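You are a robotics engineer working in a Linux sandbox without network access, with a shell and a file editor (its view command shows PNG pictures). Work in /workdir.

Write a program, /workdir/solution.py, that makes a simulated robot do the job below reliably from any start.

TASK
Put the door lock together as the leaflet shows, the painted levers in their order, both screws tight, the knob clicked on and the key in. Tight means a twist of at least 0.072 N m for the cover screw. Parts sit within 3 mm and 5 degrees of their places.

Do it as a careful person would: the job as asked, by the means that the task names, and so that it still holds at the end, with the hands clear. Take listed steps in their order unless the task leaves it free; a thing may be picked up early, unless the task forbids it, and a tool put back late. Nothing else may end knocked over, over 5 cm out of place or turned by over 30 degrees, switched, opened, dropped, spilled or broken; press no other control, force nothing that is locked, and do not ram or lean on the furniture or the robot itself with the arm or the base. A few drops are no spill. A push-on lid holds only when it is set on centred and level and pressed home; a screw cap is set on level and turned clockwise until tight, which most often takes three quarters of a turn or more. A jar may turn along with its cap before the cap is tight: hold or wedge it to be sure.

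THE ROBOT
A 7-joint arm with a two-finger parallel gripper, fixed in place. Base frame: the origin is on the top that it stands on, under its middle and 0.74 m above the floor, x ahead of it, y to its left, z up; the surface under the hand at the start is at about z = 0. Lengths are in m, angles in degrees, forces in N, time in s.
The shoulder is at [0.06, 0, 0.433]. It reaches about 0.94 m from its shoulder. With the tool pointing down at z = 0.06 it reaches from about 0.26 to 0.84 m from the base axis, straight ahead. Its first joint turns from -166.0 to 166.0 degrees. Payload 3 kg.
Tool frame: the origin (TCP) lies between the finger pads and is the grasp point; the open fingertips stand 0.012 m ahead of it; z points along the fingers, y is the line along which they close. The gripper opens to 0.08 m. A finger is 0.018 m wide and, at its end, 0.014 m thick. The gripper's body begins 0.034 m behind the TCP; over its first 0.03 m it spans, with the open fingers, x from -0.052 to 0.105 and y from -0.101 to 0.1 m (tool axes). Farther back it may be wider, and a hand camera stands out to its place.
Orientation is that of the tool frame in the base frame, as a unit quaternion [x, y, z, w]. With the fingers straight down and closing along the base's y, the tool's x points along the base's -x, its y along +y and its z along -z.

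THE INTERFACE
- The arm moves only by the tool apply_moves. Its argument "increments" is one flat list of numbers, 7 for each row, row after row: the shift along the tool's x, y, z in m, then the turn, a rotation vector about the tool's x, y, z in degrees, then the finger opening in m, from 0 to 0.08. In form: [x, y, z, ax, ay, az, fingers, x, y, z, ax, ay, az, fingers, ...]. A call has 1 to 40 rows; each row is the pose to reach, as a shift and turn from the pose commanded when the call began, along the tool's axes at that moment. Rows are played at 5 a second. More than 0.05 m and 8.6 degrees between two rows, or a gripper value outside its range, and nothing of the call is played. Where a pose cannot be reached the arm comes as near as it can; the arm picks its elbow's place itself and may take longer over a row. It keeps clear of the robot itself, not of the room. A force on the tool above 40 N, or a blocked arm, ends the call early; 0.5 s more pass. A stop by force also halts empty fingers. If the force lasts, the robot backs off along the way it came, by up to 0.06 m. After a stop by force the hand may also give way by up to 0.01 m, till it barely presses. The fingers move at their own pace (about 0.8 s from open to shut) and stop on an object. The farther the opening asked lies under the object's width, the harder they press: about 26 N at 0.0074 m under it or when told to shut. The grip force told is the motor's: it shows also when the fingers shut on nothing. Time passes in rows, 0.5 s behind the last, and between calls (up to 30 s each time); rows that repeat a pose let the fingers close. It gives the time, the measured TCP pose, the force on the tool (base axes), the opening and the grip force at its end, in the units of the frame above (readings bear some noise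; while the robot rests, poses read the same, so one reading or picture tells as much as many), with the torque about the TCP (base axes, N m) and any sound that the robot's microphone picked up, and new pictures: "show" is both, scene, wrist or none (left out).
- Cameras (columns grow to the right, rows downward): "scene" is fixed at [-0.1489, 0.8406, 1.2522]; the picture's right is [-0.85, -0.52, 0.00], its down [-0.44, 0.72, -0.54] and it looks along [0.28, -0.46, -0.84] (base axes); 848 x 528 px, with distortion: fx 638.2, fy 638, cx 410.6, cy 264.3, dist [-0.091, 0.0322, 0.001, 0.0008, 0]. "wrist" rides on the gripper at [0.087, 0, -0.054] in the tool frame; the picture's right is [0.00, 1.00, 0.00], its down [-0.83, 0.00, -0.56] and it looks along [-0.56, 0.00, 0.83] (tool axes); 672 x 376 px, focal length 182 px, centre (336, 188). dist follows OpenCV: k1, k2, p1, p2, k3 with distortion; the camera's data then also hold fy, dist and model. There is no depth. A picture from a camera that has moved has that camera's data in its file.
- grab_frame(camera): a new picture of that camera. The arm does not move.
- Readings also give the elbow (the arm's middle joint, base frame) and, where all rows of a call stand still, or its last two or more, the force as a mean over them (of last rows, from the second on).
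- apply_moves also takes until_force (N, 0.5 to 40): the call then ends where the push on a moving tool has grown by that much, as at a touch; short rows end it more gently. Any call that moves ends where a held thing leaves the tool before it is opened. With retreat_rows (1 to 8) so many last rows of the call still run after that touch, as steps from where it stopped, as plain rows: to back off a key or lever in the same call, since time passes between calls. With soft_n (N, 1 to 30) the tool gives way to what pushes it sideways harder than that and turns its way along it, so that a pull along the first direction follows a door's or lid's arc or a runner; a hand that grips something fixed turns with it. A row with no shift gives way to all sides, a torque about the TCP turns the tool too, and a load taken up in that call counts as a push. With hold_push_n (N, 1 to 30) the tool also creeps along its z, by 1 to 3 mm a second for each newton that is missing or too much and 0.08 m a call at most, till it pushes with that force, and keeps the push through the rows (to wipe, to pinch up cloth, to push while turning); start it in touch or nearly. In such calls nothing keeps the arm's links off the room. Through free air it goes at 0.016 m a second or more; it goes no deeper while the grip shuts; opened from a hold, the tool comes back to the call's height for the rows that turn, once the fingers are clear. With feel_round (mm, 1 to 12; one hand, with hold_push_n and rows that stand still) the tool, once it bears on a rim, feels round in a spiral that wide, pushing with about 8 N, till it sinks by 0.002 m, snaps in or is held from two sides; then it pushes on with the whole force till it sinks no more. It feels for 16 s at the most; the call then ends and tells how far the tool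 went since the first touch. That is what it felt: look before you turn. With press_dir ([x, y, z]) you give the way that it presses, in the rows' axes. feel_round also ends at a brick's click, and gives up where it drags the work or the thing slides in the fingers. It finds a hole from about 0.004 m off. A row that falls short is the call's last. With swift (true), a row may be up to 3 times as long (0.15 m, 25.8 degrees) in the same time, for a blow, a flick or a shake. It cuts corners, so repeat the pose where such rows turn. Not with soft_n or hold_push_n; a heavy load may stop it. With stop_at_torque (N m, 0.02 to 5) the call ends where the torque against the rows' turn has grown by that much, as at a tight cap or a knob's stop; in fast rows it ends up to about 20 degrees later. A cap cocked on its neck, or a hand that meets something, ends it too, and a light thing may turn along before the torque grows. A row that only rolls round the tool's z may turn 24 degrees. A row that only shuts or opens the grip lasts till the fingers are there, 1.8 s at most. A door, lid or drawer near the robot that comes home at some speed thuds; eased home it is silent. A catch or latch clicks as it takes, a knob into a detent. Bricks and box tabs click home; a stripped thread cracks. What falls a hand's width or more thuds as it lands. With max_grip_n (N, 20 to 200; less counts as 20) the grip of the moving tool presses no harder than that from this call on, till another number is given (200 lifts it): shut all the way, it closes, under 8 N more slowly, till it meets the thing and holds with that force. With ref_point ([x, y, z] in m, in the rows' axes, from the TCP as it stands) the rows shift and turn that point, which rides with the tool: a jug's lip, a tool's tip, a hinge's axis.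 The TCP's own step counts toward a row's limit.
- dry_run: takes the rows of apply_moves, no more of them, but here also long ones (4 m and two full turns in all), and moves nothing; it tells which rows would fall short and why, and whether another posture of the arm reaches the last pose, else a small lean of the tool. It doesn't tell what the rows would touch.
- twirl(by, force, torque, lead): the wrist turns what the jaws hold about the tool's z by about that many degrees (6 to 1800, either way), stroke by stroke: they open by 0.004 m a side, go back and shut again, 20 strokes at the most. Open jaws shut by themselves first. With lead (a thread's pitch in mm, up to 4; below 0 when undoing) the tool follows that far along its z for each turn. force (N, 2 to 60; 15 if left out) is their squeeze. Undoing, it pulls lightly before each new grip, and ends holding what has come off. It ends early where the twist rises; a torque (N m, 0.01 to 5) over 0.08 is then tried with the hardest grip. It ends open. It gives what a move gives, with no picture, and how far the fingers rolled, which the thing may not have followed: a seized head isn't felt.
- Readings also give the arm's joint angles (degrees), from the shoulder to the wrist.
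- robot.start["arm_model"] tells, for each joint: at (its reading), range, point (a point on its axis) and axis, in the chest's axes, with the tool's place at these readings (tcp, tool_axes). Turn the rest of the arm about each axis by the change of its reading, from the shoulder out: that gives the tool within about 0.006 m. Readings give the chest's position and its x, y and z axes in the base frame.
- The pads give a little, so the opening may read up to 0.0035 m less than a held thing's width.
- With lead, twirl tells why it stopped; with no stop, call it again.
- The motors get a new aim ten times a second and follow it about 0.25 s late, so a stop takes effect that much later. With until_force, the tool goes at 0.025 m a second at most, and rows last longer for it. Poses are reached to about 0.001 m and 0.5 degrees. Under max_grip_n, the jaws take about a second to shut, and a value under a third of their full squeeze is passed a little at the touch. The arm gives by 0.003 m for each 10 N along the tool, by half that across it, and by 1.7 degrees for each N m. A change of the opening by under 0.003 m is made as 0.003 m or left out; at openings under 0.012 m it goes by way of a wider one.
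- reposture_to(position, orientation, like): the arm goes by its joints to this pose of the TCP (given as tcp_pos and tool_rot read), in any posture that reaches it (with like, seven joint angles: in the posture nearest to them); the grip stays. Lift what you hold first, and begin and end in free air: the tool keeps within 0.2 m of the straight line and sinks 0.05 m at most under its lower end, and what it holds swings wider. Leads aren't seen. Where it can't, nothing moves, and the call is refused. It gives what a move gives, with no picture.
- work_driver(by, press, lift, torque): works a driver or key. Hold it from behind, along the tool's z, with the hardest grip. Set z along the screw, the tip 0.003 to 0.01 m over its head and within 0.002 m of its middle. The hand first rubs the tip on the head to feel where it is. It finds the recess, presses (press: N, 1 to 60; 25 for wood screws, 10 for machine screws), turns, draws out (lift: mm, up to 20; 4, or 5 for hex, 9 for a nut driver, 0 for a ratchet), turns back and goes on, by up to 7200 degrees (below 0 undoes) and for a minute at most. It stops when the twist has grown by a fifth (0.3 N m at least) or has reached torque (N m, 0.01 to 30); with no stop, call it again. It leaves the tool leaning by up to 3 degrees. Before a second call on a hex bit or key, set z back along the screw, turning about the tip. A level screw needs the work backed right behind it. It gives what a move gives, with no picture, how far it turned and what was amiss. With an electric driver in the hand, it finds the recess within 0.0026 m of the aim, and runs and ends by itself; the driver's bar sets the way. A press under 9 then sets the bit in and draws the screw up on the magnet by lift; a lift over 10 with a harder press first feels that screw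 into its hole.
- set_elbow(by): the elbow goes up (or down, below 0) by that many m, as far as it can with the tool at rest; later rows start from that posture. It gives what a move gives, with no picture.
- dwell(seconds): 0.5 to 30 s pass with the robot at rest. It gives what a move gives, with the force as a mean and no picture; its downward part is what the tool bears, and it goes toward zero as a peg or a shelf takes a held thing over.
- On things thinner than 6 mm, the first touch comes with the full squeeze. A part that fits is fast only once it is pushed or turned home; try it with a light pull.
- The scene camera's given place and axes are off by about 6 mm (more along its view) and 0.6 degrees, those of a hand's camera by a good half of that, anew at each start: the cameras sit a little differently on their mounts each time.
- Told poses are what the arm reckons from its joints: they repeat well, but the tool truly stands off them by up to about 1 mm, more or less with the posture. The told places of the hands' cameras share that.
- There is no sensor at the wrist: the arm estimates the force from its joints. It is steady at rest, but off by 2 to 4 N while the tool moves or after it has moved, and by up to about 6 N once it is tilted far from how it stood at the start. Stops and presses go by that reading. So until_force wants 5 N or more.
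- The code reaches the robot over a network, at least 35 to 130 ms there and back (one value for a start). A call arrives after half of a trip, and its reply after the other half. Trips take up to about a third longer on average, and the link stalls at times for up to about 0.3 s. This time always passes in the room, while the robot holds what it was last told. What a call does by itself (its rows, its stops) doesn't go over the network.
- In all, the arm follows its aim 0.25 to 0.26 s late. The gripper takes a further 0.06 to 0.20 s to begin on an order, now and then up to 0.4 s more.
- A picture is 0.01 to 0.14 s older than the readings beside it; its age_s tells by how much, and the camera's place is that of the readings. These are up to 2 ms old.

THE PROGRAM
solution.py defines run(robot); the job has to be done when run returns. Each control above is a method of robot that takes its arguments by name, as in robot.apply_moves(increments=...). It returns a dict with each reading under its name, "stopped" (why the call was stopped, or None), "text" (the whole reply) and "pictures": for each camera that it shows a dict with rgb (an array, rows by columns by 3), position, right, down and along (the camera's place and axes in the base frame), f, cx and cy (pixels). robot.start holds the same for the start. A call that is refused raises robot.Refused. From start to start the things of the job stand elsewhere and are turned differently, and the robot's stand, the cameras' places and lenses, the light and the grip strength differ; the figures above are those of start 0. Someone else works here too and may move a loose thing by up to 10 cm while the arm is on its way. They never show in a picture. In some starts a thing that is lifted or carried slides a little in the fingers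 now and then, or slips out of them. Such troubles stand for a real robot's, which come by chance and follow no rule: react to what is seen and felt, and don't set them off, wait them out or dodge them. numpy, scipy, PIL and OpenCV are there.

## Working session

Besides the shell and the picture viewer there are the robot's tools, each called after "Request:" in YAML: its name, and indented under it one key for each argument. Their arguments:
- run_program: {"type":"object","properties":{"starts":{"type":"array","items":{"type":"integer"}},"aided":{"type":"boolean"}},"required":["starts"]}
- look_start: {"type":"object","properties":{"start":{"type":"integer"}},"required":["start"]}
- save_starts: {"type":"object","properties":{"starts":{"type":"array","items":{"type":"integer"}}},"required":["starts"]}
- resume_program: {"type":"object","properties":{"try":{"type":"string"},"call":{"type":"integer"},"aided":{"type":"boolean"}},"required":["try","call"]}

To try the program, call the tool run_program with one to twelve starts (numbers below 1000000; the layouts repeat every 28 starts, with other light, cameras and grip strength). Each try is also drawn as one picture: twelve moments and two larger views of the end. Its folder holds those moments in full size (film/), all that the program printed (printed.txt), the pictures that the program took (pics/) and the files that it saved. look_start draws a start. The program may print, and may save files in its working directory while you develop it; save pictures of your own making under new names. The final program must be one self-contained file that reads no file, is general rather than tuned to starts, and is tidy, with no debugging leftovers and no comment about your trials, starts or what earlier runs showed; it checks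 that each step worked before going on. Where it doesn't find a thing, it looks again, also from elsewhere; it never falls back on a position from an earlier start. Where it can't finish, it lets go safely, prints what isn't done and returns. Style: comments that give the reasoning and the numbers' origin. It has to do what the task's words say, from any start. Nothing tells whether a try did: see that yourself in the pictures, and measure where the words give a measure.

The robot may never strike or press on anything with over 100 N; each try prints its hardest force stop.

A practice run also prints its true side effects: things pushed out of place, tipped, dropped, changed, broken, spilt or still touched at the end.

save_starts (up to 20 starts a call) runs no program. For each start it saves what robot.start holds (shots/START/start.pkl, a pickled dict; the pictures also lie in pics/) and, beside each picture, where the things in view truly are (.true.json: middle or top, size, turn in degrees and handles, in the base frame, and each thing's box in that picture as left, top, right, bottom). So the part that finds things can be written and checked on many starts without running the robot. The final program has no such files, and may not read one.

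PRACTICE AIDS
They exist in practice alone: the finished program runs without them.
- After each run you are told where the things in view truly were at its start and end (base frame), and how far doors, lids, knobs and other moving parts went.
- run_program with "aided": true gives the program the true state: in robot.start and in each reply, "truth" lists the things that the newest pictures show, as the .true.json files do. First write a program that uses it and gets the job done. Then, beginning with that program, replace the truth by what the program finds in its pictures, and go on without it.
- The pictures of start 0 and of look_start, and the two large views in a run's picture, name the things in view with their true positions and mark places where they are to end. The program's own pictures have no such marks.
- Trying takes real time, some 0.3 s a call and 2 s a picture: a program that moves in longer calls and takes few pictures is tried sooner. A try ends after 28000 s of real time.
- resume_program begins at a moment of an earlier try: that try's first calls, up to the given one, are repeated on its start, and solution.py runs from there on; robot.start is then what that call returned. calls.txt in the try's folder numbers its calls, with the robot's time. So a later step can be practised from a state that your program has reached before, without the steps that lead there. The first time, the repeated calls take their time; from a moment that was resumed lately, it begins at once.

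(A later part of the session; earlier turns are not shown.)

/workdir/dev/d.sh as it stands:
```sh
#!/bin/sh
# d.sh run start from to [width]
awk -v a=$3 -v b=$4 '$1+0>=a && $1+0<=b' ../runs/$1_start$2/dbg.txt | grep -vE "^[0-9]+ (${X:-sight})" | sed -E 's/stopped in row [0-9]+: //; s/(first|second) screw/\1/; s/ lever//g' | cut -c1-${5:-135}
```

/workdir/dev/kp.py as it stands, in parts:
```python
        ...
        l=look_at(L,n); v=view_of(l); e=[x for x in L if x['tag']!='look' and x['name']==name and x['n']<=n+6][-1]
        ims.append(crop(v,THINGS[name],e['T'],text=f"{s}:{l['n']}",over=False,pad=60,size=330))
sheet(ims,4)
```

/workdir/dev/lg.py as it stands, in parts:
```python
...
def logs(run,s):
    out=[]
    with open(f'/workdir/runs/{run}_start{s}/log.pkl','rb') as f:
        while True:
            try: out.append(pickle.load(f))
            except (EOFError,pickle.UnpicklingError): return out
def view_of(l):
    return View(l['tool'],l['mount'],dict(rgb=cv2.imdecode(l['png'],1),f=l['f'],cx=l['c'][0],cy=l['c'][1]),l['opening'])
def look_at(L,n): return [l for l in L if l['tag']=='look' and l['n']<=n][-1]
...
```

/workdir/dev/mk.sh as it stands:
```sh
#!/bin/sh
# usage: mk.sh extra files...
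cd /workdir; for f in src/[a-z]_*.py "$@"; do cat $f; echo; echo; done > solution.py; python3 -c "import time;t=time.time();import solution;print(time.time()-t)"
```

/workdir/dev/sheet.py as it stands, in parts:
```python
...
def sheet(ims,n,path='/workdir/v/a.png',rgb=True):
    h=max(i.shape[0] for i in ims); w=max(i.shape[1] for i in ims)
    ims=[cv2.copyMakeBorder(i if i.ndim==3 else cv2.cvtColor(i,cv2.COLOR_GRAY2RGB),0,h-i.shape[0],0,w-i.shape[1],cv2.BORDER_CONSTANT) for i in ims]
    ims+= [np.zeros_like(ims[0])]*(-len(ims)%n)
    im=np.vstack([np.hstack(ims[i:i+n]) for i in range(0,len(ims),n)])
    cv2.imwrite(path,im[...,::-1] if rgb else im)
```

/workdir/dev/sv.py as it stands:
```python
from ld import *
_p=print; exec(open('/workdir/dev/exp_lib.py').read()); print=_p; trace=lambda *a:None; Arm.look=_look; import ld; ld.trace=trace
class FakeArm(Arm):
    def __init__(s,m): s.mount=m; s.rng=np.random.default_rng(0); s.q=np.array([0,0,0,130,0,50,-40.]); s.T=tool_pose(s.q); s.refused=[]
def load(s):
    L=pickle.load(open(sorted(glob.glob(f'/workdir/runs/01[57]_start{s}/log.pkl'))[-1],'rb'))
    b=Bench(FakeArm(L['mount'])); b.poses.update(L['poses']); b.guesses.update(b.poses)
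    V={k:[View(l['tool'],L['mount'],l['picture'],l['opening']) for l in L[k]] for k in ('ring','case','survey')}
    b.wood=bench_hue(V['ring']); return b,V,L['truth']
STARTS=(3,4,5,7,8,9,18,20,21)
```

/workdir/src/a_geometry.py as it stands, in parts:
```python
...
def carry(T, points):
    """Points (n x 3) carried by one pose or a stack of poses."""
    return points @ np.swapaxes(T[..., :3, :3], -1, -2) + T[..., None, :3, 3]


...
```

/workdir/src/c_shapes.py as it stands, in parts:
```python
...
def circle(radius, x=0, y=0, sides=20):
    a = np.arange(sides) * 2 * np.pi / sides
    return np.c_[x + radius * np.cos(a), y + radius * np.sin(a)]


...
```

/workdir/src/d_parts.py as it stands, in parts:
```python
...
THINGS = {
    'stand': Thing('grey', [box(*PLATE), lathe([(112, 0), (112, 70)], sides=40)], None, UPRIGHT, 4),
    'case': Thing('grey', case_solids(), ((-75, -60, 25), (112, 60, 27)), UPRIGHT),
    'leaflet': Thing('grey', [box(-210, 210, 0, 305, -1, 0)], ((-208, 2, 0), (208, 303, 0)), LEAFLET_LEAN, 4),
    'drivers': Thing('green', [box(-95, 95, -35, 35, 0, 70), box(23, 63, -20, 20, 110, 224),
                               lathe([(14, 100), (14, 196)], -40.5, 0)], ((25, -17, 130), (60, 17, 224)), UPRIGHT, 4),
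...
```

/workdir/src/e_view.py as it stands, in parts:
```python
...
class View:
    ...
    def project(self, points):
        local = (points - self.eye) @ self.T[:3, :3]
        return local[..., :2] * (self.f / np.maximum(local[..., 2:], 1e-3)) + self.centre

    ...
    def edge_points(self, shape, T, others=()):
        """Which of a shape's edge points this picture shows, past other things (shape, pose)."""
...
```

Request:
run_program:
  starts: [112,113,114,115,116,117,118,119,120,121,130]
  aided: true

```text
start 112: the program ran to its end; ended at 2187 s after 1140 calls; force stops 1, the hardest at 40 N; side effects: none; picture: runs/024_start112/film.png
truly, at the start (base frame, m): deadbolt middle [0.194, 0.565, 0.013], turned -89.0 degrees; red-painted lock lever middle [0.386, 0.518, 0.016], turned -88.0 degrees; blue-painted lock lever middle [0.229, 0.513, 0.016], turned -88.0 degrees; yellow-painted lock lever middle [0.436, 0.519, 0.016], turned -88.0 degrees; green-painted lock lever middle [0.333, 0.516, 0.016], turned -88.0 degrees; orange-painted lock lever middle [0.28, 0.514, 0.016], turned -88.0 degrees; latch bolt middle [0.299, 0.423, 0.015], turned 4.0 degrees; lock cover middle [0.207, -0.058, 0.007], turned -92.0 degrees; bolt keep middle [0.261, -0.216, 0.012], turned -63.0 degrees; follower middle [0.455, 0.104, 0.011], turned -54.0 degrees; latch spring middle [0.273, 0.652, 0.007], turned 92.0 degrees; snib middle [0.44, 0.154, 0.01], turned 84.0 degrees; square spindle middle [0.386, -0.099, 0.033], turned -102.0 degrees; door key middle [0.38, -0.144, 0.042], turned -102.0 degrees; knob rose middle [0.526, 0.519, 0.005], turned -154.0 degrees; cover screw middle [0.461, 0.208, 0.008], turned 157.0 degrees
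truly, at the end (base frame, m): deadbolt middle [0.301, 0.152, 0.035], turned -90.0 degrees; latch bolt middle [0.355, 0.138, 0.034], turned -90.0 degrees; lock cover middle [0.315, 0.185, 0.052], turned -90.0 degrees; bolt keep middle [0.315, 0.085, 0.036], turned -90.0 degrees; snib middle [0.379, 0.153, 0.035], turned -90.0 degrees; door key middle [0.271, 0.18, 0.062], turned -91.0 degrees; knob rose middle [0.332, 0.169, 0.053], turned -115.0 degrees; cover screw middle [0.331, 0.125, 0.044], turned 108.0 degrees; oval door knob middle [0.331, 0.171, 0.082], turned -91.0 degrees; cross screwdriver middle [0.495, -0.053, 0.101], turned -91.0 degrees; pin block middle [0.388, -0.089, 0.012], turned -102.0 degrees; tool block middle [0.494, -0.095, 0.035], turned -91.0 degrees; electric cross screwdriver middle [0.492, -0.137, 0.159], turned -91.0 degrees; way bar (green end pushed in: it drives in; red: o middle [0.487, -0.137, 0.108], slid to 0.005 (shut -0.005, open 0.005); electric cross screwdriver shaft middle [0.493, -0.137, 0.055], turned to 0.0 degrees (shut 0.0, open 360.0); leaflet middle [0.604, 0.235, 0.133], turned -90.0 degrees
truly, parts that move: way bar (green end pushed in: it drives in; red: o slides from -5 (shut) to 5 (open) mm: 5 at the start, 5 to 5 on the way, 5 at the end; electric cross screwdriver shaft turns from 0 (shut) to 360 (open) degrees: 0 at the start, 0 to 0 on the way, 0 at the end

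start 113: the program ran to its end; ended at 2300 s after 1150 calls; force stops 0; side effects: none; picture: runs/024_start113/film.png
truly, at the start (base frame, m): deadbolt middle [0.455, 0.477, 0.019], turned 79.0 degrees; red-painted lock lever middle [0.369, 0.541, 0.017], turned -87.0 degrees; blue-painted lock lever middle [0.214, 0.542, 0.016], turned -90.0 degrees; yellow-painted lock lever middle [0.422, 0.542, 0.016], turned -90.0 degrees; green-painted lock lever middle [0.319, 0.542, 0.016], turned -90.0 degrees; orange-painted lock lever middle [0.266, 0.542, 0.016], turned -90.0 degrees; latch bolt middle [0.365, 0.479, 0.025], turned -111.0 degrees; lock cover middle [0.239, -0.049, 0.007], turned -98.0 degrees; bolt keep middle [0.338, -0.295, 0.012], turned 54.0 degrees; follower middle [0.134, 0.337, 0.011], turned -165.0 degrees; latch spring middle [0.122, 0.521, 0.007], turned -133.0 degrees; snib middle [0.45, 0.152, 0.01], turned -162.0 degrees; square spindle middle [0.401, -0.074, 0.033], turned -102.0 degrees; door key middle [0.395, -0.119, 0.042], turned -102.0 degrees; knob rose middle [0.304, 0.649, 0.005], turned 30.0 degrees; oval door knob middle [0.397, 0.315, 0.024], turned -115.0 degrees
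truly, at the end (base frame, m): deadbolt middle [0.301, 0.152, 0.035], turned -90.0 degrees; latch bolt middle [0.355, 0.138, 0.034], turned -90.0 degrees; lock cover middle [0.315, 0.185, 0.052], turned -90.0 degrees; bolt keep middle [0.315, 0.085, 0.036], turned -90.0 degrees; snib middle [0.38, 0.153, 0.035], turned -89.0 degrees; door key middle [0.272, 0.18, 0.062], turned -90.0 degrees; knob rose middle [0.332, 0.171, 0.053], turned -90.0 degrees; cover screw middle [0.331, 0.125, 0.044], turned -84.0 degrees; oval door knob middle [0.331, 0.171, 0.082], turned -91.0 degrees; pin block middle [0.403, -0.064, 0.012], turned -102.0 degrees; cross screwdriver middle [0.515, -0.057, 0.101], turned -93.0 degrees; way bar (green end pushed in: it drives in; red: o middle [0.505, -0.14, 0.108], slid to 0.005 (shut -0.005, open 0.005); tool block middle [0.513, -0.098, 0.035], turned -93.0 degrees; electric cross screwdriver middle [0.51, -0.141, 0.159], turned -93.0 degrees; leaflet middle [0.608, 0.255, 0.133], turned -90.0 degrees
truly, parts that move: way bar (green end pushed in: it drives in; red: o slides from -5 (shut) to 5 (open) mm: 5 at the start, 5 to 5 on the way, 5 at the end

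start 114: the program ran to its end; ended at 2178 s after 1207 calls; force stops 0; side effects: none; picture: runs/024_start114/film.png
truly, at the start (base frame, m): deadbolt middle [0.419, 0.4, 0.028], turned 51.0 degrees; red-painted lock lever middle [0.362, 0.519, 0.016], turned -94.0 degrees; blue-painted lock lever middle [0.208, 0.53, 0.016], turned -94.0 degrees; yellow-painted lock lever middle [0.412, 0.516, 0.016], turned -94.0 degrees; green-painted lock lever middle [0.309, 0.523, 0.016], turned -94.0 degrees; orange-painted lock lever middle [0.256, 0.527, 0.016], turned -94.0 degrees; latch bolt middle [0.156, 0.528, 0.018], turned -168.0 degrees; lock cover middle [0.235, -0.104, 0.007], turned -95.0 degrees; bolt keep middle [0.286, -0.268, 0.012], turned -97.0 degrees; follower middle [0.297, 0.259, 0.011], turned -12.0 degrees; latch spring middle [0.186, 0.282, 0.007], turned -148.0 degrees; snib middle [0.433, 0.251, 0.01], turned -136.0 degrees; square spindle middle [0.351, -0.126, 0.033], turned -86.0 degrees; door key middle [0.358, -0.17, 0.042], turned -86.0 degrees; knob rose middle [0.125, 0.312, 0.005], turned 20.0 degrees; cover screw middle [0.234, -0.207, 0.008], turned -146.0 degrees
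truly, at the end (base frame, m): deadbolt middle [0.301, 0.102, 0.035], turned -90.0 degrees; lock cover middle [0.315, 0.134, 0.052], turned -90.0 degrees; bolt keep middle [0.315, 0.035, 0.036], turned -90.0 degrees; snib middle [0.38, 0.103, 0.035], turned -90.0 degrees; door key middle [0.272, 0.129, 0.062], turned -89.0 degrees; knob rose middle [0.331, 0.122, 0.053], turned 89.0 degrees; cover screw middle [0.333, 0.197, 0.044], turned 134.0 degrees; cover screw middle [0.331, 0.075, 0.044], turned 15.0 degrees; oval door knob middle [0.331, 0.121, 0.082], turned 92.0 degrees; cross screwdriver middle [0.455, -0.117, 0.101], turned -90.0 degrees; pin block middle [0.35, -0.114, 0.012], turned -86.0 degrees; way bar (green end pushed in: it drives in; red: o middle [0.45, -0.201, 0.108], slid to 0.005 (shut -0.005, open 0.005); electric cross screwdriver middle [0.455, -0.201, 0.159], turned -90.0 degrees; tool block middle [0.456, -0.158, 0.035], turned -90.0 degrees; electric cross screwdriver shaft middle [0.456, -0.2, 0.055], turned to 0.0 degrees (shut 0.0, open 360.0); leaflet middle [0.601, 0.205, 0.133], turned -84.0 degrees
truly, parts that move: way bar (green end pushed in: it drives in; red: o slides from -5 (shut) to 5 (open) mm: 5 at the start, 5 to 5 on the way, 5 at the end; electric cross screwdriver shaft turns from 0 (shut) to 360 (open) degrees: 0 at the start, 0 to 0 on the way, 0 at the end

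start 115: the program ran to its end; ended at 3101 s after 1798 calls; force stops 0; side effects: door knob is still touched; picture: runs/024_start115/film.png
truly, at the start (base frame, m): deadbolt middle [0.497, 0.369, 0.01], turned 105.0 degrees; red-painted lock lever middle [0.294, 0.371, 0.016], turned -85.0 degrees; blue-painted lock lever middle [0.138, 0.358, 0.016], turned -85.0 degrees; yellow-painted lock lever middle [0.344, 0.375, 0.016], turned -85.0 degrees; green-painted lock lever middle [0.242, 0.367, 0.016], turned -85.0 degrees; orange-painted lock lever middle [0.189, 0.362, 0.016], turned -85.0 degrees; latch bolt middle [0.126, 0.451, 0.009], turned 41.0 degrees; lock cover middle [0.145, -0.25, 0.007], turned -106.0 degrees; bolt keep middle [0.202, -0.509, 0.012], turned -159.0 degrees; follower middle [0.441, 0.042, 0.011], turned -17.0 degrees; latch spring middle [0.317, 0.286, 0.013], turned 87.0 degrees; snib middle [0.481, -0.087, 0.01], turned -116.0 degrees; square spindle middle [0.281, -0.294, 0.033], turned -101.0 degrees; door key middle [0.277, -0.339, 0.042], turned -101.0 degrees; knob rose middle [0.376, 0.159, 0.008], turned -105.0 degrees; oval door knob middle [0.139, 0.272, 0.03], turned 2.0 degrees
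truly, at the end (base frame, m): lock cover middle [0.315, -0.015, 0.052], turned -90.0 degrees; bolt keep middle [0.315, -0.115, 0.036], turned -90.0 degrees; snib middle [0.382, -0.047, 0.035], turned -91.0 degrees; square spindle middle [0.33, -0.028, 0.053], turned 91.0 degrees; door key middle [0.273, -0.02, 0.062], turned -90.0 degrees; knob rose middle [0.33, -0.029, 0.053], turned -36.0 degrees; cover screw middle [-0.012, -0.266, 0.003], turned 26.0 degrees; oval door knob middle [0.122, -0.384, 0.064], turned -180.0 degrees; pin block middle [0.283, -0.284, 0.012], turned -101.0 degrees; tool block middle [0.483, -0.308, 0.035], turned -77.0 degrees; cross screwdriver middle [0.473, -0.268, 0.101], turned -77.0 degrees; electric cross screwdriver middle [0.492, -0.35, 0.159], turned -77.0 degrees

start 116: the program ran to its end; ended at 2856 s after 1521 calls; force stops 1, the hardest at 40 N; side effects: lock key is still touched; picture: runs/024_start116/film.png
truly, at the start (base frame, m): deadbolt middle [0.091, 0.731, 0.013], turned -55.0 degrees; red-painted lock lever middle [0.312, 0.692, 0.016], turned -84.0 degrees; blue-painted lock lever middle [0.157, 0.675, 0.016], turned -84.0 degrees; yellow-painted lock lever middle [0.362, 0.697, 0.016], turned -84.0 degrees; green-painted lock lever middle [0.26, 0.686, 0.016], turned -84.0 degrees; orange-painted lock lever middle [0.208, 0.68, 0.016], turned -84.0 degrees; latch bolt middle [0.124, 0.565, 0.015], turned 52.0 degrees; lock cover middle [0.196, 0.027, 0.007], turned -88.0 degrees; bolt keep middle [0.333, -0.166, 0.012], turned -24.0 degrees; follower middle [0.448, 0.321, 0.011], turned 84.0 degrees; latch spring middle [0.398, 0.553, 0.013], turned -26.0 degrees; snib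 middle [0.46, 0.221, 0.01], turned -45.0 degrees; square spindle middle [0.389, 0.025, 0.033], turned -71.0 degrees; door key middle [0.408, -0.016, 0.042], turned -71.0 degrees; knob rose middle [0.566, 0.624, 0.005], turned -7.0 degrees; oval door knob middle [0.451, 0.389, 0.024], turned 130.0 degrees
truly, at the end (base frame, m): lock cover middle [0.315, 0.285, 0.052], turned -91.0 degrees; bolt keep middle [0.315, 0.186, 0.036], turned -90.0 degrees; snib middle [0.38, 0.253, 0.034], turned -88.0 degrees; door key middle [0.064, 0.397, 0.098], turned -95.0 degrees; knob rose middle [0.332, 0.271, 0.053], turned 130.0 degrees; oval door knob middle [0.331, 0.271, 0.082], turned -90.0 degrees; ribbed board middle [0.27, 0.614, 0.008], turned -84.0 degrees

start 117: the program ran to its end; ended at 2714 s after 1528 calls; force stops 0; side effects: spindle is still touched; picture: runs/024_start117/film.png
truly, at the start (base frame, m): deadbolt middle [0.696, 0.09, 0.021], turned 90.0 degrees; red-painted lock lever middle [0.628, 0.06, 0.016], turned -139.0 degrees; blue-painted lock lever middle [0.529, 0.174, 0.019], turned -161.0 degrees; yellow-painted lock lever middle [0.66, 0.022, 0.016], turned -140.0 degrees; green-painted lock lever middle [0.594, 0.1, 0.016], turned -139.0 degrees; orange-painted lock lever middle [0.558, 0.139, 0.016], turned -139.0 degrees; latch bolt middle [0.507, 0.197, 0.021], turned -38.0 degrees; lock cover middle [0.046, -0.264, 0.007], turned -149.0 degrees; bolt keep middle [-0.01, -0.487, 0.012], turned 23.0 degrees; follower middle [0.311, -0.331, 0.011], turned 8.0 degrees; latch spring middle [0.509, -0.158, 0.007], turned 159.0 degrees; snib middle [0.435, -0.21, 0.01], turned -111.0 degrees; square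 spindle middle [0.139, -0.414, 0.033], turned -145.0 degrees; door key middle [0.104, -0.443, 0.042], turned -145.0 degrees; knob rose middle [0.455, 0.034, 0.011], turned 112.0 degrees; cover screw middle [0.184, -0.28, 0.008], turned 124.0 degrees
truly, at the end (base frame, m): deadbolt middle [0.25, -0.176, 0.035], turned -135.0 degrees; orange-painted lock lever middle [0.566, 0.238, 0.005], turned -5.0 degrees; latch bolt middle [0.278, -0.223, 0.034], turned -135.0 degrees; lock cover middle [0.283, -0.162, 0.052], turned -135.0 degrees; bolt keep middle [0.213, -0.233, 0.036], turned -135.0 degrees; follower middle [0.288, -0.187, 0.036], turned -135.0 degrees; snib middle [0.307, -0.231, 0.035], turned -135.0 degrees; square spindle middle [0.285, -0.183, 0.053], turned 45.0 degrees; door key middle [0.147, -0.142, 0.003], turned 146.0 degrees; knob rose middle [0.455, 0.034, 0.011], turned 112.0 degrees; cover screw middle [0.252, -0.216, 0.044], turned -112.0 degrees; cover screw middle [0.339, -0.131, 0.044], turned -179.0 degrees; oval door knob middle [0.293, -0.01, 0.024], turned 95.0 degrees; pin block middle [0.148, -0.407, 0.012], turned -145.0 degrees; leaflet middle [0.527, -0.338, 0.133], turned -133.0 degrees; cross screwdriver middle [0.216, -0.472, 0.101], turned -126.0 degrees

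start 118: the program ran to its end; ended at 2949 s after 1981 calls; force stops 1, the hardest at 40 N; side effects: snib is still touched; picture: runs/024_start118/film.png
truly, at the start (base frame, m): deadbolt middle [0.386, 0.61, 0.026], turned 163.0 degrees; red-painted lock lever middle [0.307, 0.771, 0.016], turned -81.0 degrees; blue-painted lock lever middle [0.152, 0.745, 0.016], turned -81.0 degrees; yellow-painted lock lever middle [0.356, 0.779, 0.016], turned -81.0 degrees; green-painted lock lever middle [0.255, 0.762, 0.016], turned -81.0 degrees; orange-painted lock lever middle [0.203, 0.754, 0.016], turned -81.0 degrees; latch bolt middle [0.154, 0.76, 0.026], turned -134.0 degrees; lock cover middle [0.247, 0.128, 0.007], turned -82.0 degrees; bolt keep middle [0.265, -0.006, 0.012], turned -92.0 degrees; follower middle [0.285, 0.506, 0.011], turned -153.0 degrees; latch spring middle [0.385, 0.499, 0.007], turned 175.0 degrees; snib middle [0.478, 0.363, 0.01], turned -128.0 degrees; square spindle middle [0.368, 0.122, 0.033], turned -89.0 degrees; door key middle [0.373, 0.077, 0.042], turned -89.0 degrees; knob rose middle [0.453, 0.485, 0.005], turned -29.0 degrees; cover screw middle [0.332, -0.046, 0.008], turned -153.0 degrees
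truly, at the end (base frame, m): red-painted lock lever middle [0.079, 0.353, 0.001], turned 135.0 degrees; blue-painted lock lever middle [0.293, 0.379, 0.029], turned -87.0 degrees; yellow-painted lock lever middle [0.284, 0.391, 0.032], turned -84.0 degrees; green-painted lock lever middle [0.302, 0.39, 0.034], turned -86.0 degrees; orange-painted lock lever middle [0.294, 0.387, 0.04], turned -89.0 degrees; latch bolt middle [0.059, 0.612, 0.009], turned 134.0 degrees; lock cover middle [0.247, 0.128, 0.007], turned -82.0 degrees; bolt keep middle [0.265, -0.006, 0.012], turned -92.0 degrees; follower middle [0.077, 0.494, 0.011], turned -134.0 degrees; latch spring middle [0.385, 0.499, 0.007], turned 175.0 degrees; snib middle [0.375, 0.352, 0.058], turned 90.0 degrees; square spindle middle [0.368, 0.122, 0.033], turned -89.0 degrees; door key middle [0.373, 0.077, 0.042], turned -89.0 degrees; knob rose middle [0.453, 0.485, 0.005], turned -29.0 degrees; oval door knob middle [0.468, 0.708, 0.024], turned -34.0 degrees; pin block middle [0.367, 0.133, 0.012], turned -89.0 degrees

start 119: the program ran to its end; ended at 2957 s after 1517 calls; force stops 1, the hardest at 40 N; side effects: door knob is still touched; picture: runs/024_start119/film.png
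truly, at the start (base frame, m): deadbolt middle [0.015, 0.31, 0.027], turned 27.0 degrees; red-painted lock lever middle [0.123, 0.362, 0.016], turned -47.0 degrees; blue-painted lock lever middle [0.008, 0.255, 0.016], turned -47.0 degrees; yellow-painted lock lever middle [0.16, 0.396, 0.016], turned -47.0 degrees; green-painted lock lever middle [0.084, 0.326, 0.016], turned -48.0 degrees; orange-painted lock lever middle [0.045, 0.291, 0.016], turned -48.0 degrees; latch bolt middle [0.254, 0.472, 0.009], turned -167.0 degrees; lock cover middle [0.463, -0.214, 0.007], turned -59.0 degrees; bolt keep middle [0.723, -0.242, 0.012], turned 54.0 degrees; follower middle [0.437, 0.169, 0.011], turned 83.0 degrees; latch spring middle [0.311, 0.353, 0.007], turned 99.0 degrees; snib middle [0.559, 0.048, 0.01], turned -115.0 degrees; square spindle middle [0.564, -0.116, 0.033], turned -39.0 degrees; door key middle [0.601, -0.141, 0.042], turned -39.0 degrees; knob rose middle [0.222, 0.036, 0.005], turned -27.0 degrees; oval door knob middle [0.324, 0.196, 0.024], turned -109.0 degrees
truly, at the end (base frame, m): lock cover middle [0.374, 0.071, 0.052], turned -45.0 degrees; bolt keep middle [0.445, 0.0, 0.036], turned -45.0 degrees; door key middle [0.347, 0.037, 0.062], turned -45.0 degrees; knob rose middle [0.396, 0.072, 0.053], turned 21.0 degrees; cover screw middle [0.344, 0.127, 0.044], turned -4.0 degrees; oval door knob middle [0.324, 0.196, 0.024], turned -109.0 degrees; ribbed board middle [0.134, 0.274, 0.008], turned -48.0 degrees; leaflet middle [0.535, 0.343, 0.133], turned -45.0 degrees; cross screwdriver middle [0.667, 0.021, 0.101], turned -57.0 degrees; pin block middle [0.564, -0.125, 0.012], turned -38.0 degrees; tool block middle [0.691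, -0.013, 0.035], turned -56.0 degrees

start 120: the program ran to its end; ended at 2408 s after 1225 calls; force stops 0; side effects: none; picture: runs/024_start120/film.png
truly, at the start (base frame, m): deadbolt middle [0.359, 0.094, 0.028], turned 118.0 degrees; red-painted lock lever middle [0.358, 0.052, 0.021], turned -97.0 degrees; blue-painted lock lever middle [0.202, 0.07, 0.016], turned -97.0 degrees; yellow-painted lock lever middle [0.407, 0.046, 0.016], turned -97.0 degrees; green-painted lock lever middle [0.305, 0.058, 0.016], turned -97.0 degrees; orange-painted lock lever middle [0.253, 0.064, 0.016], turned -97.0 degrees; latch bolt middle [0.208, -0.295, 0.009], turned -92.0 degrees; lock cover middle [0.182, -0.556, 0.007], turned -126.0 degrees; bolt keep middle [0.333, -0.774, 0.012], turned -90.0 degrees; follower middle [0.468, -0.466, 0.011], turned 39.0 degrees; latch spring middle [0.073, -0.176, 0.007], turned 74.0 degrees; snib middle [0.46, -0.321, 0.01], turned -123.0 degrees; square spindle middle [0.376, -0.601, 0.033], turned -81.0 degrees; door key middle [0.387, -0.645, 0.042], turned -81.0 degrees; knob rose middle [0.461, -0.384, 0.005], turned 35.0 degrees; cover screw middle [0.291, -0.569, 0.008], turned 154.0 degrees
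truly, at the end (base frame, m): deadbolt middle [0.301, -0.348, 0.035], turned -90.0 degrees; latch bolt middle [0.355, -0.362, 0.034], turned -90.0 degrees; lock cover middle [0.315, -0.315, 0.052], turned -90.0 degrees; bolt keep middle [0.407, -0.828, 0.012], turned -91.0 degrees; snib middle [0.38, -0.347, 0.035], turned -88.0 degrees; door key middle [0.273, -0.32, 0.062], turned -90.0 degrees; knob rose middle [0.331, -0.329, 0.053], turned 60.0 degrees; cover screw middle [0.331, -0.375, 0.044], turned -1.0 degrees; oval door knob middle [0.331, -0.329, 0.082], turned 90.0 degrees; electric cross screwdriver middle [0.499, -0.671, 0.159], turned -92.0 degrees; cross screwdriver middle [0.502, -0.587, 0.101], turned -92.0 degrees; way bar (green end pushed in: it drives in; red: o middle [0.494, -0.671, 0.108], slid to 0.005 (shut -0.005, open 0.005); pin block middle [0.374, -0.59, 0.012], turned -81.0 degrees; electric cross screwdriver shaft middle [0.499, -0.671, 0.055], turned to 0.0 degrees (shut 0.0, open 360.0); tool block middle [0.501, -0.628, 0.035], turned -92.0 degrees; leaflet middle [0.604, -0.265, 0.133], turned -90.0 degrees
truly, parts that move: way bar (green end pushed in: it drives in; red: o slides from -5 (shut) to 5 (open) mm: 5 at the start, 5 to 5 on the way, 5 at the end; electric cross screwdriver shaft turns from 0 (shut) to 360 (open) degrees: 0 at the start, 0 to 0 on the way, 0 at the end

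start 121: the program ran to its end; ended at 3026 s after 1903 calls; force stops 1, the hardest at 40 N; side effects: lock screw is still touched; picture: runs/024_start121/film.png
truly, at the start (base frame, m): deadbolt middle [0.309, 0.059, 0.023], turned -177.0 degrees; red-painted lock lever middle [0.342, 0.119, 0.016], turned -92.0 degrees; yellow-painted lock lever middle [0.392, 0.118, 0.016], turned -92.0 degrees; green-painted lock lever middle [0.29, 0.121, 0.016], turned -92.0 degrees; orange-painted lock lever middle [0.236, 0.123, 0.016], turned -92.0 degrees; latch bolt middle [0.39, -0.074, 0.019], turned -39.0 degrees; lock cover middle [0.185, -0.556, 0.007], turned -90.0 degrees; bolt keep middle [0.228, -0.733, 0.012], turned 115.0 degrees; follower middle [0.369, -0.194, 0.011], turned -178.0 degrees; latch spring middle [0.268, -0.107, 0.007], turned 6.0 degrees; snib middle [0.399, -0.351, 0.01], turned -10.0 degrees; square spindle middle [0.357, -0.558, 0.033], turned -76.0 degrees; door key middle [0.372, -0.6, 0.042], turned -76.0 degrees; knob rose middle [0.496, 0.104, 0.005], turned 76.0 degrees; cover screw middle [0.375, -0.234, 0.008], turned -93.0 degrees; cover screw middle [0.15, -0.548, 0.009], turned 20.0 degrees
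truly, at the end (base frame, m): deadbolt middle [0.251, -0.297, 0.035], turned -90.0 degrees; latch bolt middle [0.005, -0.385, 0.01], turned -178.0 degrees; lock cover middle [0.264, -0.265, 0.052], turned -91.0 degrees; bolt keep middle [0.228, -0.733, 0.012], turned 115.0 degrees; follower middle [0.286, -0.279, 0.036], turned -91.0 degrees; snib middle [0.33, -0.297, 0.035], turned -91.0 degrees; square spindle middle [0.357, -0.558, 0.033], turned -76.0 degrees; door key middle [0.372, -0.6, 0.042], turned -76.0 degrees; cover screw middle [0.224, -0.491, 0.091], turned -84.0 degrees; oval door knob middle [0.019, -0.188, 0.024], turned -101.0 degrees; pin block middle [0.354, -0.547, 0.012], turned -76.0 degrees; cross screwdriver middle [0.487, -0.503, 0.101], turned -78.0 degrees; tool block middle [0.495, -0.543, 0.035], turned -78.0 degrees; way bar (green end pushed in: it drives in; red: o middle [0.498, -0.586, 0.108], slid to 0.005 (shut -0.005, open 0.005); electric cross screwdriver shaft middle [0.504, -0.585, 0.055], turned to 0.0 degrees (shut 0.0, open 360.0); electric cross screwdriver middle [0.503, -0.585, 0.159], turned -78.0 degrees
truly, parts that move: way bar (green end pushed in: it drives in; red: o slides from -5 (shut) to 5 (open) mm: 5 at the start, 5 to 5 on the way, 5 at the end; electric cross screwdriver shaft turns from 0 (shut) to 360 (open) degrees: 0 at the start, 0 to 0 on the way, 0 at the end

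start 130: the program ran to its end; ended at 2815 s after 1951 calls; force stops 2, the hardest at 40 N; side effects: snib is still touched; picture: runs/024_start130/film.png
truly, at the start (base frame, m): deadbolt middle [0.0, 0.368, 0.027], turned -126.0 degrees; red-painted lock lever middle [0.042, 0.387, 0.016], turned -7.0 degrees; yellow-painted lock lever middle [0.047, 0.43, 0.016], turned -14.0 degrees; green-painted lock lever middle [0.031, 0.335, 0.029], turned -7.0 degrees; orange-painted lock lever middle [0.028, 0.282, 0.016], turned -7.0 degrees; latch bolt middle [0.038, 0.491, 0.012], turned 146.0 degrees; lock cover middle [0.609, 0.125, 0.007], turned -33.0 degrees; bolt keep middle [0.799, 0.191, 0.012], turned 25.0 degrees; follower middle [0.31, 0.449, 0.011], turned 19.0 degrees; latch spring middle [0.29, 0.369, 0.007], turned -168.0 degrees; snib middle [0.283, 0.282, 0.01], turned 98.0 degrees; square spindle middle [0.696, 0.307, 0.033], turned -4.0 degrees; door key middle [0.741, 0.307, 0.042], turned -4.0 degrees; knob rose middle [0.379, 0.061, 0.005], turned 66.0 degrees; cover screw middle [0.412, 0.437, 0.008], turned 142.0 degrees; cover screw middle [0.567, 0.122, 0.021], turned 54.0 degrees
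truly, at the end (base frame, m): deadbolt middle [0.446, 0.301, 0.035], turned 0.0 degrees; red-painted lock lever middle [0.042, 0.387, 0.016], turned -13.0 degrees; blue-painted lock lever middle [0.743, 0.044, 0.001], turned 1.0 degrees; yellow-painted lock lever middle [0.669, 0.405, 0.001], turned 91.0 degrees; green-painted lock lever middle [0.197, 0.455, 0.005], turned -6.0 degrees; orange-painted lock lever middle [0.409, 0.297, 0.039], turned 1.0 degrees; latch bolt middle [-0.07, 0.612, 0.009], turned 135.0 degrees; lock cover middle [0.609, 0.125, 0.007], turned -33.0 degrees; bolt keep middle [0.799, 0.191, 0.012], turned 25.0 degrees; follower middle [0.429, 0.336, 0.036], turned 0.0 degrees; latch spring middle [0.29, 0.369, 0.007], turned -168.0 degrees; snib middle [0.446, 0.378, 0.05], turned 0.0 degrees; square spindle middle [0.696, 0.307, 0.033], turned -4.0 degrees; door key middle [0.741, 0.307, 0.042], turned -4.0 degrees; knob rose middle [0.379, 0.061, 0.005], turned 66.0 degrees; cover screw middle [0.412, 0.437, 0.008], turned 142.0 degrees
```

```bash
cd /workdir/runs; for s in 112 113 114 115 116 117 118 119 120 121 130; do echo "== $s"; grep -E "^[0-9]+ ([a-z ]+: |GAVE|The |Stopped|While|Traceback)|Interrupt" 024_start$s/dbg.txt | cut -c1-130; grep FITTED 024_start$s/dbg.txt | tail -1; done
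```

```text
== 112
435 snib: the hand did not arrive (stopped in row 2: the force on the tool passed its limit at 40 N (the readings are from after t
537 spring: the hand cannot get at the spring.
548 spring: the hand cannot get at the spring.
1140 The lock is put together.
1132 FITTED knob t=3741 cpu=166 sim=2174 mem=250
== 113
578 cover: the cover is no longer where it was.
933 rose: the rose cannot be set down as it is held.
1145 The lock is put together.
1133 FITTED knob t=3652 cpu=176 sim=2275 mem=256
== 114
139 follower: the follower is no longer where it was.
612 spring: the hand cannot get at the spring.
621 The spring is in its seat, but may be a little off; the hand cannot get at it.
1200 The lock is put together.
1187 FITTED knob t=3522 cpu=155 sim=2155 mem=254
== 115
196 deadbolt: the part slipped out of the fingers.
217 deadbolt: the part slipped out of the fingers.
1197 first screw: the first screw was not found.
1369 first screw: the part slipped out of the fingers.
1370 GAVE UP first screw no way on with the first screw
1390 second screw: the second screw cannot be set down as it is held.
1472 GAVE UP first screw Traceback (most recent call last):
1687 knob: the part slipped out of the fingers.
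1794 Traceback (most recent call last):
    def late(*a): raise KeyboardInterrupt('watchdog')
KeyboardInterrupt: watchdog
1664 FITTED rose t=4419 cpu=279 sim=2887 mem=400
== 116
249 blue lever: the part slipped out of the fingers.
500 latch bolt: the fingers did not shut on the latch bolt.
583 The spring is in its seat, but may be a little off; the hand cannot get at it.
1064 spindle: the spindle would not go into its seat.
1073 While freeing the hand: the part slipped out of the fingers.
1164 spindle: the spindle would not go into its seat.
1519 Traceback (most recent call last):
    def late(*a): raise KeyboardInterrupt('watchdog')
KeyboardInterrupt: watchdog
1299 FITTED knob t=3911 cpu=189 sim=2520 mem=313
== 117
507 orange lever: the part slipped out of the fingers.
524 orange lever: the fingers did not shut on the orange lever.
533 orange lever: the hand cannot get at the orange lever.
540 orange lever: the hand cannot get at the orange lever.
541 GAVE UP orange lever no way on with the orange lever
692 orange lever: the hand cannot get at the orange lever.
700 orange lever: the hand cannot get at the orange lever.
709 orange lever: the hand cannot get at the orange lever.
720 orange lever: the hand cannot get at the orange lever.
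721 GAVE UP orange lever no way on with the orange lever
835 second screw: the part slipped out of the fingers.
848 second screw: the fingers met something beside the second screw.
869 second screw: the fingers met something beside the second screw.
991 second screw: the second screw cannot be set down as it is held.
1006 GAVE UP second screw no way on with the second screw
1090 second screw: the second screw did not come tight.
1421 key: the fingers did not shut on the key.
1462 key: the hand cannot get at the key.
1473 key: the hand cannot get at the key.
1480 key: the hand cannot get at the key.
1481 GAVE UP key no way on with the key
1520 Traceback (most recent call last):
    def late(*a): raise KeyboardInterrupt('watchdog')
KeyboardInterrupt: watchdog
1482 FITTED key t=4609 cpu=246 sim=2656 mem=320
== 118
200 follower: the follower would not go into its seat.
226 follower: the follower is no longer where it was.
304 follower: the follower would not go into its seat.
389 follower: the follower would not go into its seat.
399 GAVE UP follower no way on with the follower
480 deadbolt: the deadbolt would not go into its seat.
597 deadbolt: the deadbolt would not go into its seat.
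765 deadbolt: the deadbolt would not go into its seat.
859 deadbolt: the deadbolt would not go into its seat.
871 GAVE UP deadbolt no way on with the deadbolt
1003 GAVE UP red lever Traceback (most recent call last):
1048 blue lever: the part slipped out of the fingers.
1400 yellow lever: the yellow lever would not go into its seat.
1616 yellow lever: the fingers did not shut on the yellow lever.
1628 yellow lever: the hand cannot get at the yellow lever.
1643 yellow lever: the fingers met something beside the yellow lever.
1646 GAVE UP yellow lever no way on with the yellow lever
1767 snib: the part slipped out of the fingers.
1790 snib: the part slipped out of the fingers.
1924 snib: the fingers met something beside the snib.
1976 Traceback (most recent call last):
    def late(*a): raise KeyboardInterrupt('watchdog')
KeyboardInterrupt: watchdog
1748 FITTED orange lever t=4248 cpu=245 sim=2601 mem=251
== 119
319 blue lever: the part slipped out of the fingers.
422 blue lever: the part slipped out of the fingers.
517 yellow lever: the part slipped out of the fingers.
923 first screw: the part slipped out of the fingers.
1179 keep: the part slipped out of the fingers.
1237 keep: the part slipped out of the fingers.
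1513 Traceback (most recent call last):
    def late(*a): raise KeyboardInterrupt('watchdog')
KeyboardInterrupt: watchdog
1496 FITTED rose t=4666 cpu=240 sim=2929 mem=320
== 120
866 keep: the keep is no longer where it was.
892 keep: the fingers did not shut on the keep.
903 keep: the hand cannot get at the keep.
911 keep: the hand cannot get at the keep.
912 GAVE UP keep no way on with the keep
1116 knob: the knob would not go into its seat.
1185 keep: the hand cannot get at the keep.
1198 keep: the hand cannot get at the keep.
1206 keep: the hand cannot get at the keep.
1219 keep: the hand cannot get at the keep.
1220 GAVE UP keep no way on with the keep
1221 The lock is put together.
1221 FITTED keep t=3861 cpu=179 sim=2408 mem=247
== 121
177 deadbolt: the arm refused a move.
710 latch bolt: the part slipped out of the fingers.
732 latch bolt: the fingers did not shut on the latch bolt.
758 latch bolt: the fingers did not shut on the latch bolt.
780 latch bolt: the fingers did not shut on the latch bolt.
783 GAVE UP latch bolt no way on with the latch bolt
813 latch bolt: the fingers did not shut on the latch bolt.
836 latch bolt: the fingers did not shut on the latch bolt.
899 latch bolt: the fingers did not shut on the latch bolt.
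930 latch bolt: the fingers did not shut on the latch bolt.
933 GAVE UP latch bolt no way on with the latch bolt
1064 cover: the cover would not go into its seat.
1098 cover: the part slipped out of the fingers.
1434 second screw: the fingers did not shut on the second screw.
1454 second screw: the fingers did not shut on the second screw.
1465 second screw: the hand cannot get at the second screw.
1484 second screw: the fingers did not shut on the second screw.
1487 GAVE UP second screw no way on with the second screw
1545 second screw: the fingers did not shut on the second screw.
1658 second screw: the second screw would not go into its seat.
1747 second screw: the second screw would not go into its seat.
1842 second screw: the second screw would not go into its seat.
1854 GAVE UP second screw no way on with the second screw
1855 second screw: the second screw did not come tight.
1895 Traceback (most recent call last):
    def late(*a): raise KeyboardInterrupt('watchdog')
KeyboardInterrupt: watchdog
1855 FITTED second screw t=4614 cpu=305 sim=2961 mem=306
== 130
200 follower: the follower would not go into its seat.
233 follower: the part slipped out of the fingers.
658 red lever: the fingers met something beside the yellow lever.
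681 red lever: the fingers met something beside the yellow lever.
747 red lever: the fingers met something beside the yellow lever.
773 red lever: the fingers did not shut on the yellow lever.
776 GAVE UP red lever no way on with the red lever
921 blue lever: the blue lever is no longer where it was.
1040 blue lever: the blue lever would not go into its seat.
1128 blue lever: the blue lever would not go into its seat.
1222 blue lever: the blue lever would not go into its seat.
1234 GAVE UP blue lever no way on with the blue lever
1254 yellow lever: the fingers did not shut on the yellow lever.
1287 yellow lever: the fingers did not shut on the yellow lever.
1367 yellow lever: the yellow lever would not go into its seat.
1463 yellow lever: the yellow lever would not go into its seat.
1476 GAVE UP yellow lever no way on with the yellow lever
1556 green lever: the green lever would not go into its seat.
1589 green lever: the part slipped out of the fingers.
1598 green lever: the hand cannot get at the green lever.
1650 green lever: the hand cannot get at the green lever.
1651 GAVE UP green lever no way on with the green lever
1673 orange lever: the part slipped out of the fingers.
1901 snib: the snib would not go into its seat.
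1947 Traceback (most recent call last):
    def late(*a): raise KeyboardInterrupt('watchdog')
KeyboardInterrupt: watchdog
1752 FITTED orange lever t=4334 cpu=245 sim=2558 mem=313
```

```bash
cd /workdir/dev; head -3 ../runs/024_start118/dbg.txt | cut -c1-700; X='zzz' ./d.sh 024 118 120 200 170; cat lg.py
```

```text
123 survey [310.3 385.1 -0.8 0.2 0.2 -89.8] {'case': 0.98, 'leafle': 0.83, 'driver': 0.75, 'rack': 0.74, 'pin bl': 0.9, 'cover': 0.86, 'keep': 0.88, 'red le': 0.85, 'blue l': 0.45, 'green ': 0.85, 'orange': 0.7, 'yellow': 0.88, 'latch ': 0.61, 'deadbo': 0.83, 'knob': 0.76, 'rose': 0.88, 'snib': 0.68, 'follow': 0.72, 'key': 0.67, 'spindl': 0.76, 'spring': 0.64, 'first ': 0.63, 'second': 0.6} t=728 cpu=131 sim=230 mem=250
131 inspect follower 3 0.68 vs [-1.5 -0.9 0.3 -1.3 0]
131 plan follower 2.54 20.0 34.0 [] True [0 -3.3 22.4 -11.8 -11.8 -89.4]
123 survey [310.3 385.1 -0.8 0.2 0.2 -89.8] {'case': 0.98, 'leafle': 0.83, 'driver': 0.75, 'rack': 0.74, 'pin bl': 0.9, 'cover': 0.86, 'keep': 0.88, 'red le': 0.85, 'blue
131 inspect follower 3 0.68 vs [-1.5 -0.9 0.3 -1.3 0]
131 plan follower 2.54 20.0 34.0 [] True [0 -3.3 22.4 -11.8 -11.8 -89.4]
136 standoff follower 0.36 vs [-1.2 -1 0.2 -1.3 0]
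138 down follower [-0.1 0.7 0.5 0.1 -0.1 0.2] 0 False
140 shut follower 20.1 20.0 29.0
140 held follower 0.0 vs [0.8 0 0.2 -1.3 0]
143 watch follower 0.52 0.52 [0 -0.2 -0.2 0 0 -0.8] vs [0.9 -0.3 0.4 -0.5 0]
147 watch follower 0.71 0.71 [0 0 -0.3 0 0.1 -0.2] vs [1.1 0 0.5 -0.4 0.1]
147 sight 0.22 [0.4 0.3 0 0 0 -0.1]
149 watch follower 0.67 0.67 [0 0 -0.1 0 -0.1 0.3] vs [0.9 0.1 1.1 -0.2 0]
149 sight 0.28 [0.8 0.6 0.1 0 0 -0.1]
151 peck follower [0 0 0] [-0.9 -0.7 5.3] 0.0 True vs [0.2 0.6 0.9 -0.2 0.1]
153 peck follower [0 0 0] [0.3 0.1 5.1] 0.0 True vs [0.4 0.4 0.7 -0.9 0.2]
155 peck follower [-0.4 0.2 0] [-0.6 0.5 5.2] 0.0 True vs [0.5 -0.1 0.8 -0.9 0.2]
157 peck follower [0 -0.4 0] [0.7 0.1 5] 0.0 True vs [-0.2 0.4 0.6 -0.9 -0.8]
159 peck follower [0 -0.6 0] [-0.2 -0.9 5.1] 0.0 True vs [-0.1 0.5 0.7 -0.9 0.3]
162 watch follower 0.65 0.65 [0 0 0 0 -0.1 0.2] vs [0.8 0.7 0.3 -1.1 -0.7]
162 sight 0.28 [0.7 0.5 0.1 0 0 -0.1]
164 peck follower [-0.4 0 0] [-0.5 0.5 5.2] 0.0 True vs [-0.4 -0.1 0.7 -0.6 0.2]
166 peck follower [0.8 -0.6 0] [-0.1 -0.7 5.2] 0.0 True vs [-0.1 0.6 0.7 -1.1 -0.9]
168 peck follower [1 -0.6 0] [1.4 -0.4 5.1] 0.0 True vs [0.4 -0.1 0.6 -0.8 -0.9]
170 peck follower [-1.4 0 0] [-1.8 0 5.2] 0.0 True vs [0.3 0.3 0.7 -0.8 -0.9]
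172 peck follower [0.6 1 0] [0.7 0.9 5.2] 0.0 True vs [-0.2 0.2 0.7 -1.2 -1.8]
175 watch follower 0.61 0.61 [0 0.1 0.6 0 0.1 0.3] vs [0.8 0.4 -0.1 -1.1 -0.5]
175 sight 0.28 [1 0.7 0.1 0 0 -0.1]
177 peck follower [0.6 -0.8 0] [0.1 -1 4.5] 0.0 True vs [0.3 0 0.1 -1.1 -1.9]
179 peck follower [1.6 0.4 0] [1.5 0.6 4.4] 0.0 True vs [-0.3 -0.3 0 -1.7 -2]
181 peck follower [0 1.2 0] [0.3 1.1 4.4] 0.0 True vs [0.5 0.1 0 -1.1 -2]
183 peck follower [-1 0 0] [-0.9 0 4.3] 0.0 True vs [0.3 0 -0.1 -1.6 -1.8]
185 peck follower [0.8 -0.8 0] [0.8 -0.6 4.3] 0.0 True vs [0 0.4 -0.1 -1.1 -1.9]
188 watch follower 0.62 0.62 [0 -0.1 0 0 -0.1 -0.1] vs [1.3 0.3 0.1 -1.6 -2]
188 sight 0.29 [0.9 0.8 0 0 0 -0.1]
190 peck follower [-1.4 1 0] [-1.3 0.6 4.6] 0.0 True vs [0.1 -0.2 0 -1.1 -1.9]
192 peck follower [-0.6 1.4 0] [-1.1 1.7 4.7] 0.0 True vs [0.3 -0.1 0.1 -1.1 -1.9]
194 peck follower [2 0 0] [1.8 -0.5 4.7] 0.0 True vs [0.2 -0.3 0.2 -1.6 -1.9]
196 peck follower [-1.6 -1 0] [-1.6 -0.6 4.7] 0.0 True vs [-0.2 0.6 0.2 -1.1 -1.9]
198 peck follower [1 -1.4 0] [0.8 -1.3 4.7] 0.0 True vs [0.2 -0.1 0.1 -1.1 -1.9]
200 follower: the follower would not go into its seat.
from sv import *
def logs(run,s):
    out=[]
    with open(f'/workdir/runs/{run}_start{s}/log.pkl','rb') as f:
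        while True:
            try: out.append(pickle.load(f))
            except (EOFError,pickle.UnpicklingError): return out
def view_of(l):
    return View(l['tool'],l['mount'],dict(rgb=cv2.imdecode(l['png'],1),f=l['f'],cx=l['c'][0],cy=l['c'][1]),l['opening'])
def look_at(L,n): return [l for l in L if l['tag']=='look' and l['n']<=n][-1]
def est_at(L,n): return [l for l in L if l['tag']!='look' and l['n']<=n][-1]
def crop(v,S,T,size=380,pad=25,over=True,text='',others=()):
    uv=v.project(carry(T,S.corners)); c=(uv.min(0)+uv.max(0))/2; h=int((uv.max(0)-uv.min(0)).max()/2+pad); sc=size/(2*h)
    im=cv2.warpAffine(v.rgb,np.array([[sc,0,size/2-sc*c[0]],[0,sc,size/2-sc*c[1]]]),(size,size),flags=cv2.INTER_CUBIC)
    im=((im/max(im.max(),1))**.7*255).astype(np.uint8)
    if over:
        for p in (v.project(carry(T,S.points[v.edge_points(S,T,others)]))-c)*sc+size/2: cv2.circle(im,tuple((p*16).astype(int)),10,(255,0,255),-1,cv2.LINE_AA,4)
    cv2.putText(im,text,(3,14),0,.5,(0,255,0)); return im
if __name__=='__main__':
    ims=[]; run=sys.argv[1]
    for a in sys.argv[2:]:
        s,ns=a.split(':'); L=logs(run,s)
        for n in ns.split(','):
            over=not n.endswith('-'); n=int(n.rstrip('-')); e=est_at(L,n); ims.append(crop(view_of(look_at(L,n)),THINGS[e['name']],e['T'],over=over,text=f"{s}:{n} {e['tag']}"))
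    sheet(ims,4)
```

```bash
cd /workdir/dev; ./mk.sh; cat > fv.py <<'E'
# full views with overlays: fv.py RUN start:n,n ... 
from lg import *
run=sys.argv[1]; ims=[]
for a in sys.argv[2:]:
    s,ns=a.split(':'); L=logs(run,s)
    for n in ns.split(','):
        over=not n.endswith('-'); l=look_at(L,int(n.rstrip('-'))); v=view_of(l); im=((v.rgb/255.)**.7*255).astype(np.uint8).copy()
        P=dict(l['poses'])
        if l['name']: P[l['name']]=l['tool']@l['hold']
        for k,T in P.items() if over else ():
            S=THINGS[k]
            for p in v.project(carry(T,S.points[v.edge_points(S,T)])): cv2.circle(im,tuple((p*16).astype(int)),7,(255,0,255),-1,cv2.LINE_AA,4)
        cv2.putText(im,f"{s}:{l['n']}",(3,14),0,.5,(0,255,0)); ims.append(im)
sheet(ims,2)
E
timeout 100 python3 fv.py 024 118:149,149- 130:150,150-;  X='zzz' ./d.sh 024 130 120 200 150 | head -24
```

```text
1.6122658252716064
123 survey [413.1 312.1 -2.6 0.1 -0.1 -0.6] {'case': 0.91, 'leafle': 0.88, 'driver': 0.84, 'rack': 0.94, 'pin bl': 1.1, 'cover': 1.02, 'keep': 1.08, '
131 inspect follower 3 0.97 vs [0 0.1 0.3 0.1 0]
131 plan follower -2.48 20.0 34.0 [] True [0 0 20.5 0 0 -60]
136 standoff follower 0.82 vs [0 0.1 0.3 -0.1 0]
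138 down follower [-0.7 0.3 0.4 -0.1 0.1 -0.2] 0 False
140 shut follower 20.3 20.0 31.0
140 held follower 0.71 vs [0.6 0.4 0.3 -1.4 0]
143 watch follower 0.68 0.68 [0 0 -0.1 0 0.1 -0.1] vs [0.7 0.3 0.5 -1.3 0]
147 watch follower 0.76 0.76 [0 0 0 0 0 -0.2] vs [0.1 0.2 0.4 -0.3 0.1]
147 sight 0.33 [-0.2 0.1 0.5 0 0 -0.2]
149 watch follower 0.75 0.75 [0 0 0.1 0 0 0.3] vs [-0.1 -0.4 0.4 -1.1 0.1]
149 sight 0.3 [-0.1 0.1 0.8 0 0 -0.3]
151 peck follower [0 0 0] [-0.9 -0.4 5.8] 0.0 True vs [0 -0.5 0.3 -1.1 0.1]
153 peck follower [0.2 0 0] [0.5 -0.5 5.9] 0.0 True vs [0.4 -1.2 0.4 -1.1 0.1]
155 peck follower [0 0.2 0] [0.5 0.4 6.1] 0.0 True vs [0.5 -0.6 0.6 -1.7 0.5]
157 peck follower [-0.4 0.2 0] [-0.9 -0.2 5.8] 0.0 True vs [0.8 -0.6 0.3 -1.1 0.1]
159 peck follower [-0.2 0.2 0] [-0.1 1.2 5.8] 0.0 True vs [1.2 -0.5 0.3 -1.7 0.1]
162 watch follower 0.79 0.79 [0 -0.1 -0.2 0 0 -0.4] vs [0.2 -0.2 0.1 -0.8 0.1]
162 sight 0.31 [-0.1 0.1 1.1 0 0 -0.4]
164 peck follower [-0.2 0.2 0] [-0.9 -0.4 5.5] 0.0 True vs [0.2 -0.4 0.3 -1.8 0.1]
166 peck follower [0 0 0] [0 -0.9 5.6] 0.0 True vs [0.2 -0.4 0.4 -1.2 -0.7]
168 peck follower [-0.2 0.2 0] [-0.6 0.8 5.6] 0.0 True vs [0.9 -0.7 0.4 -1.2 0.2]
170 peck follower [0 0 0] [0 -0.7 5.6] 0.0 True vs [0.9 -0.4 0.4 -1.8 -0.7]
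172 peck follower [1.2 0 0] [1 0.3 5.6] 0.0 True vs [0.5 -1.1 0.4 -1.3 -0.7]
```

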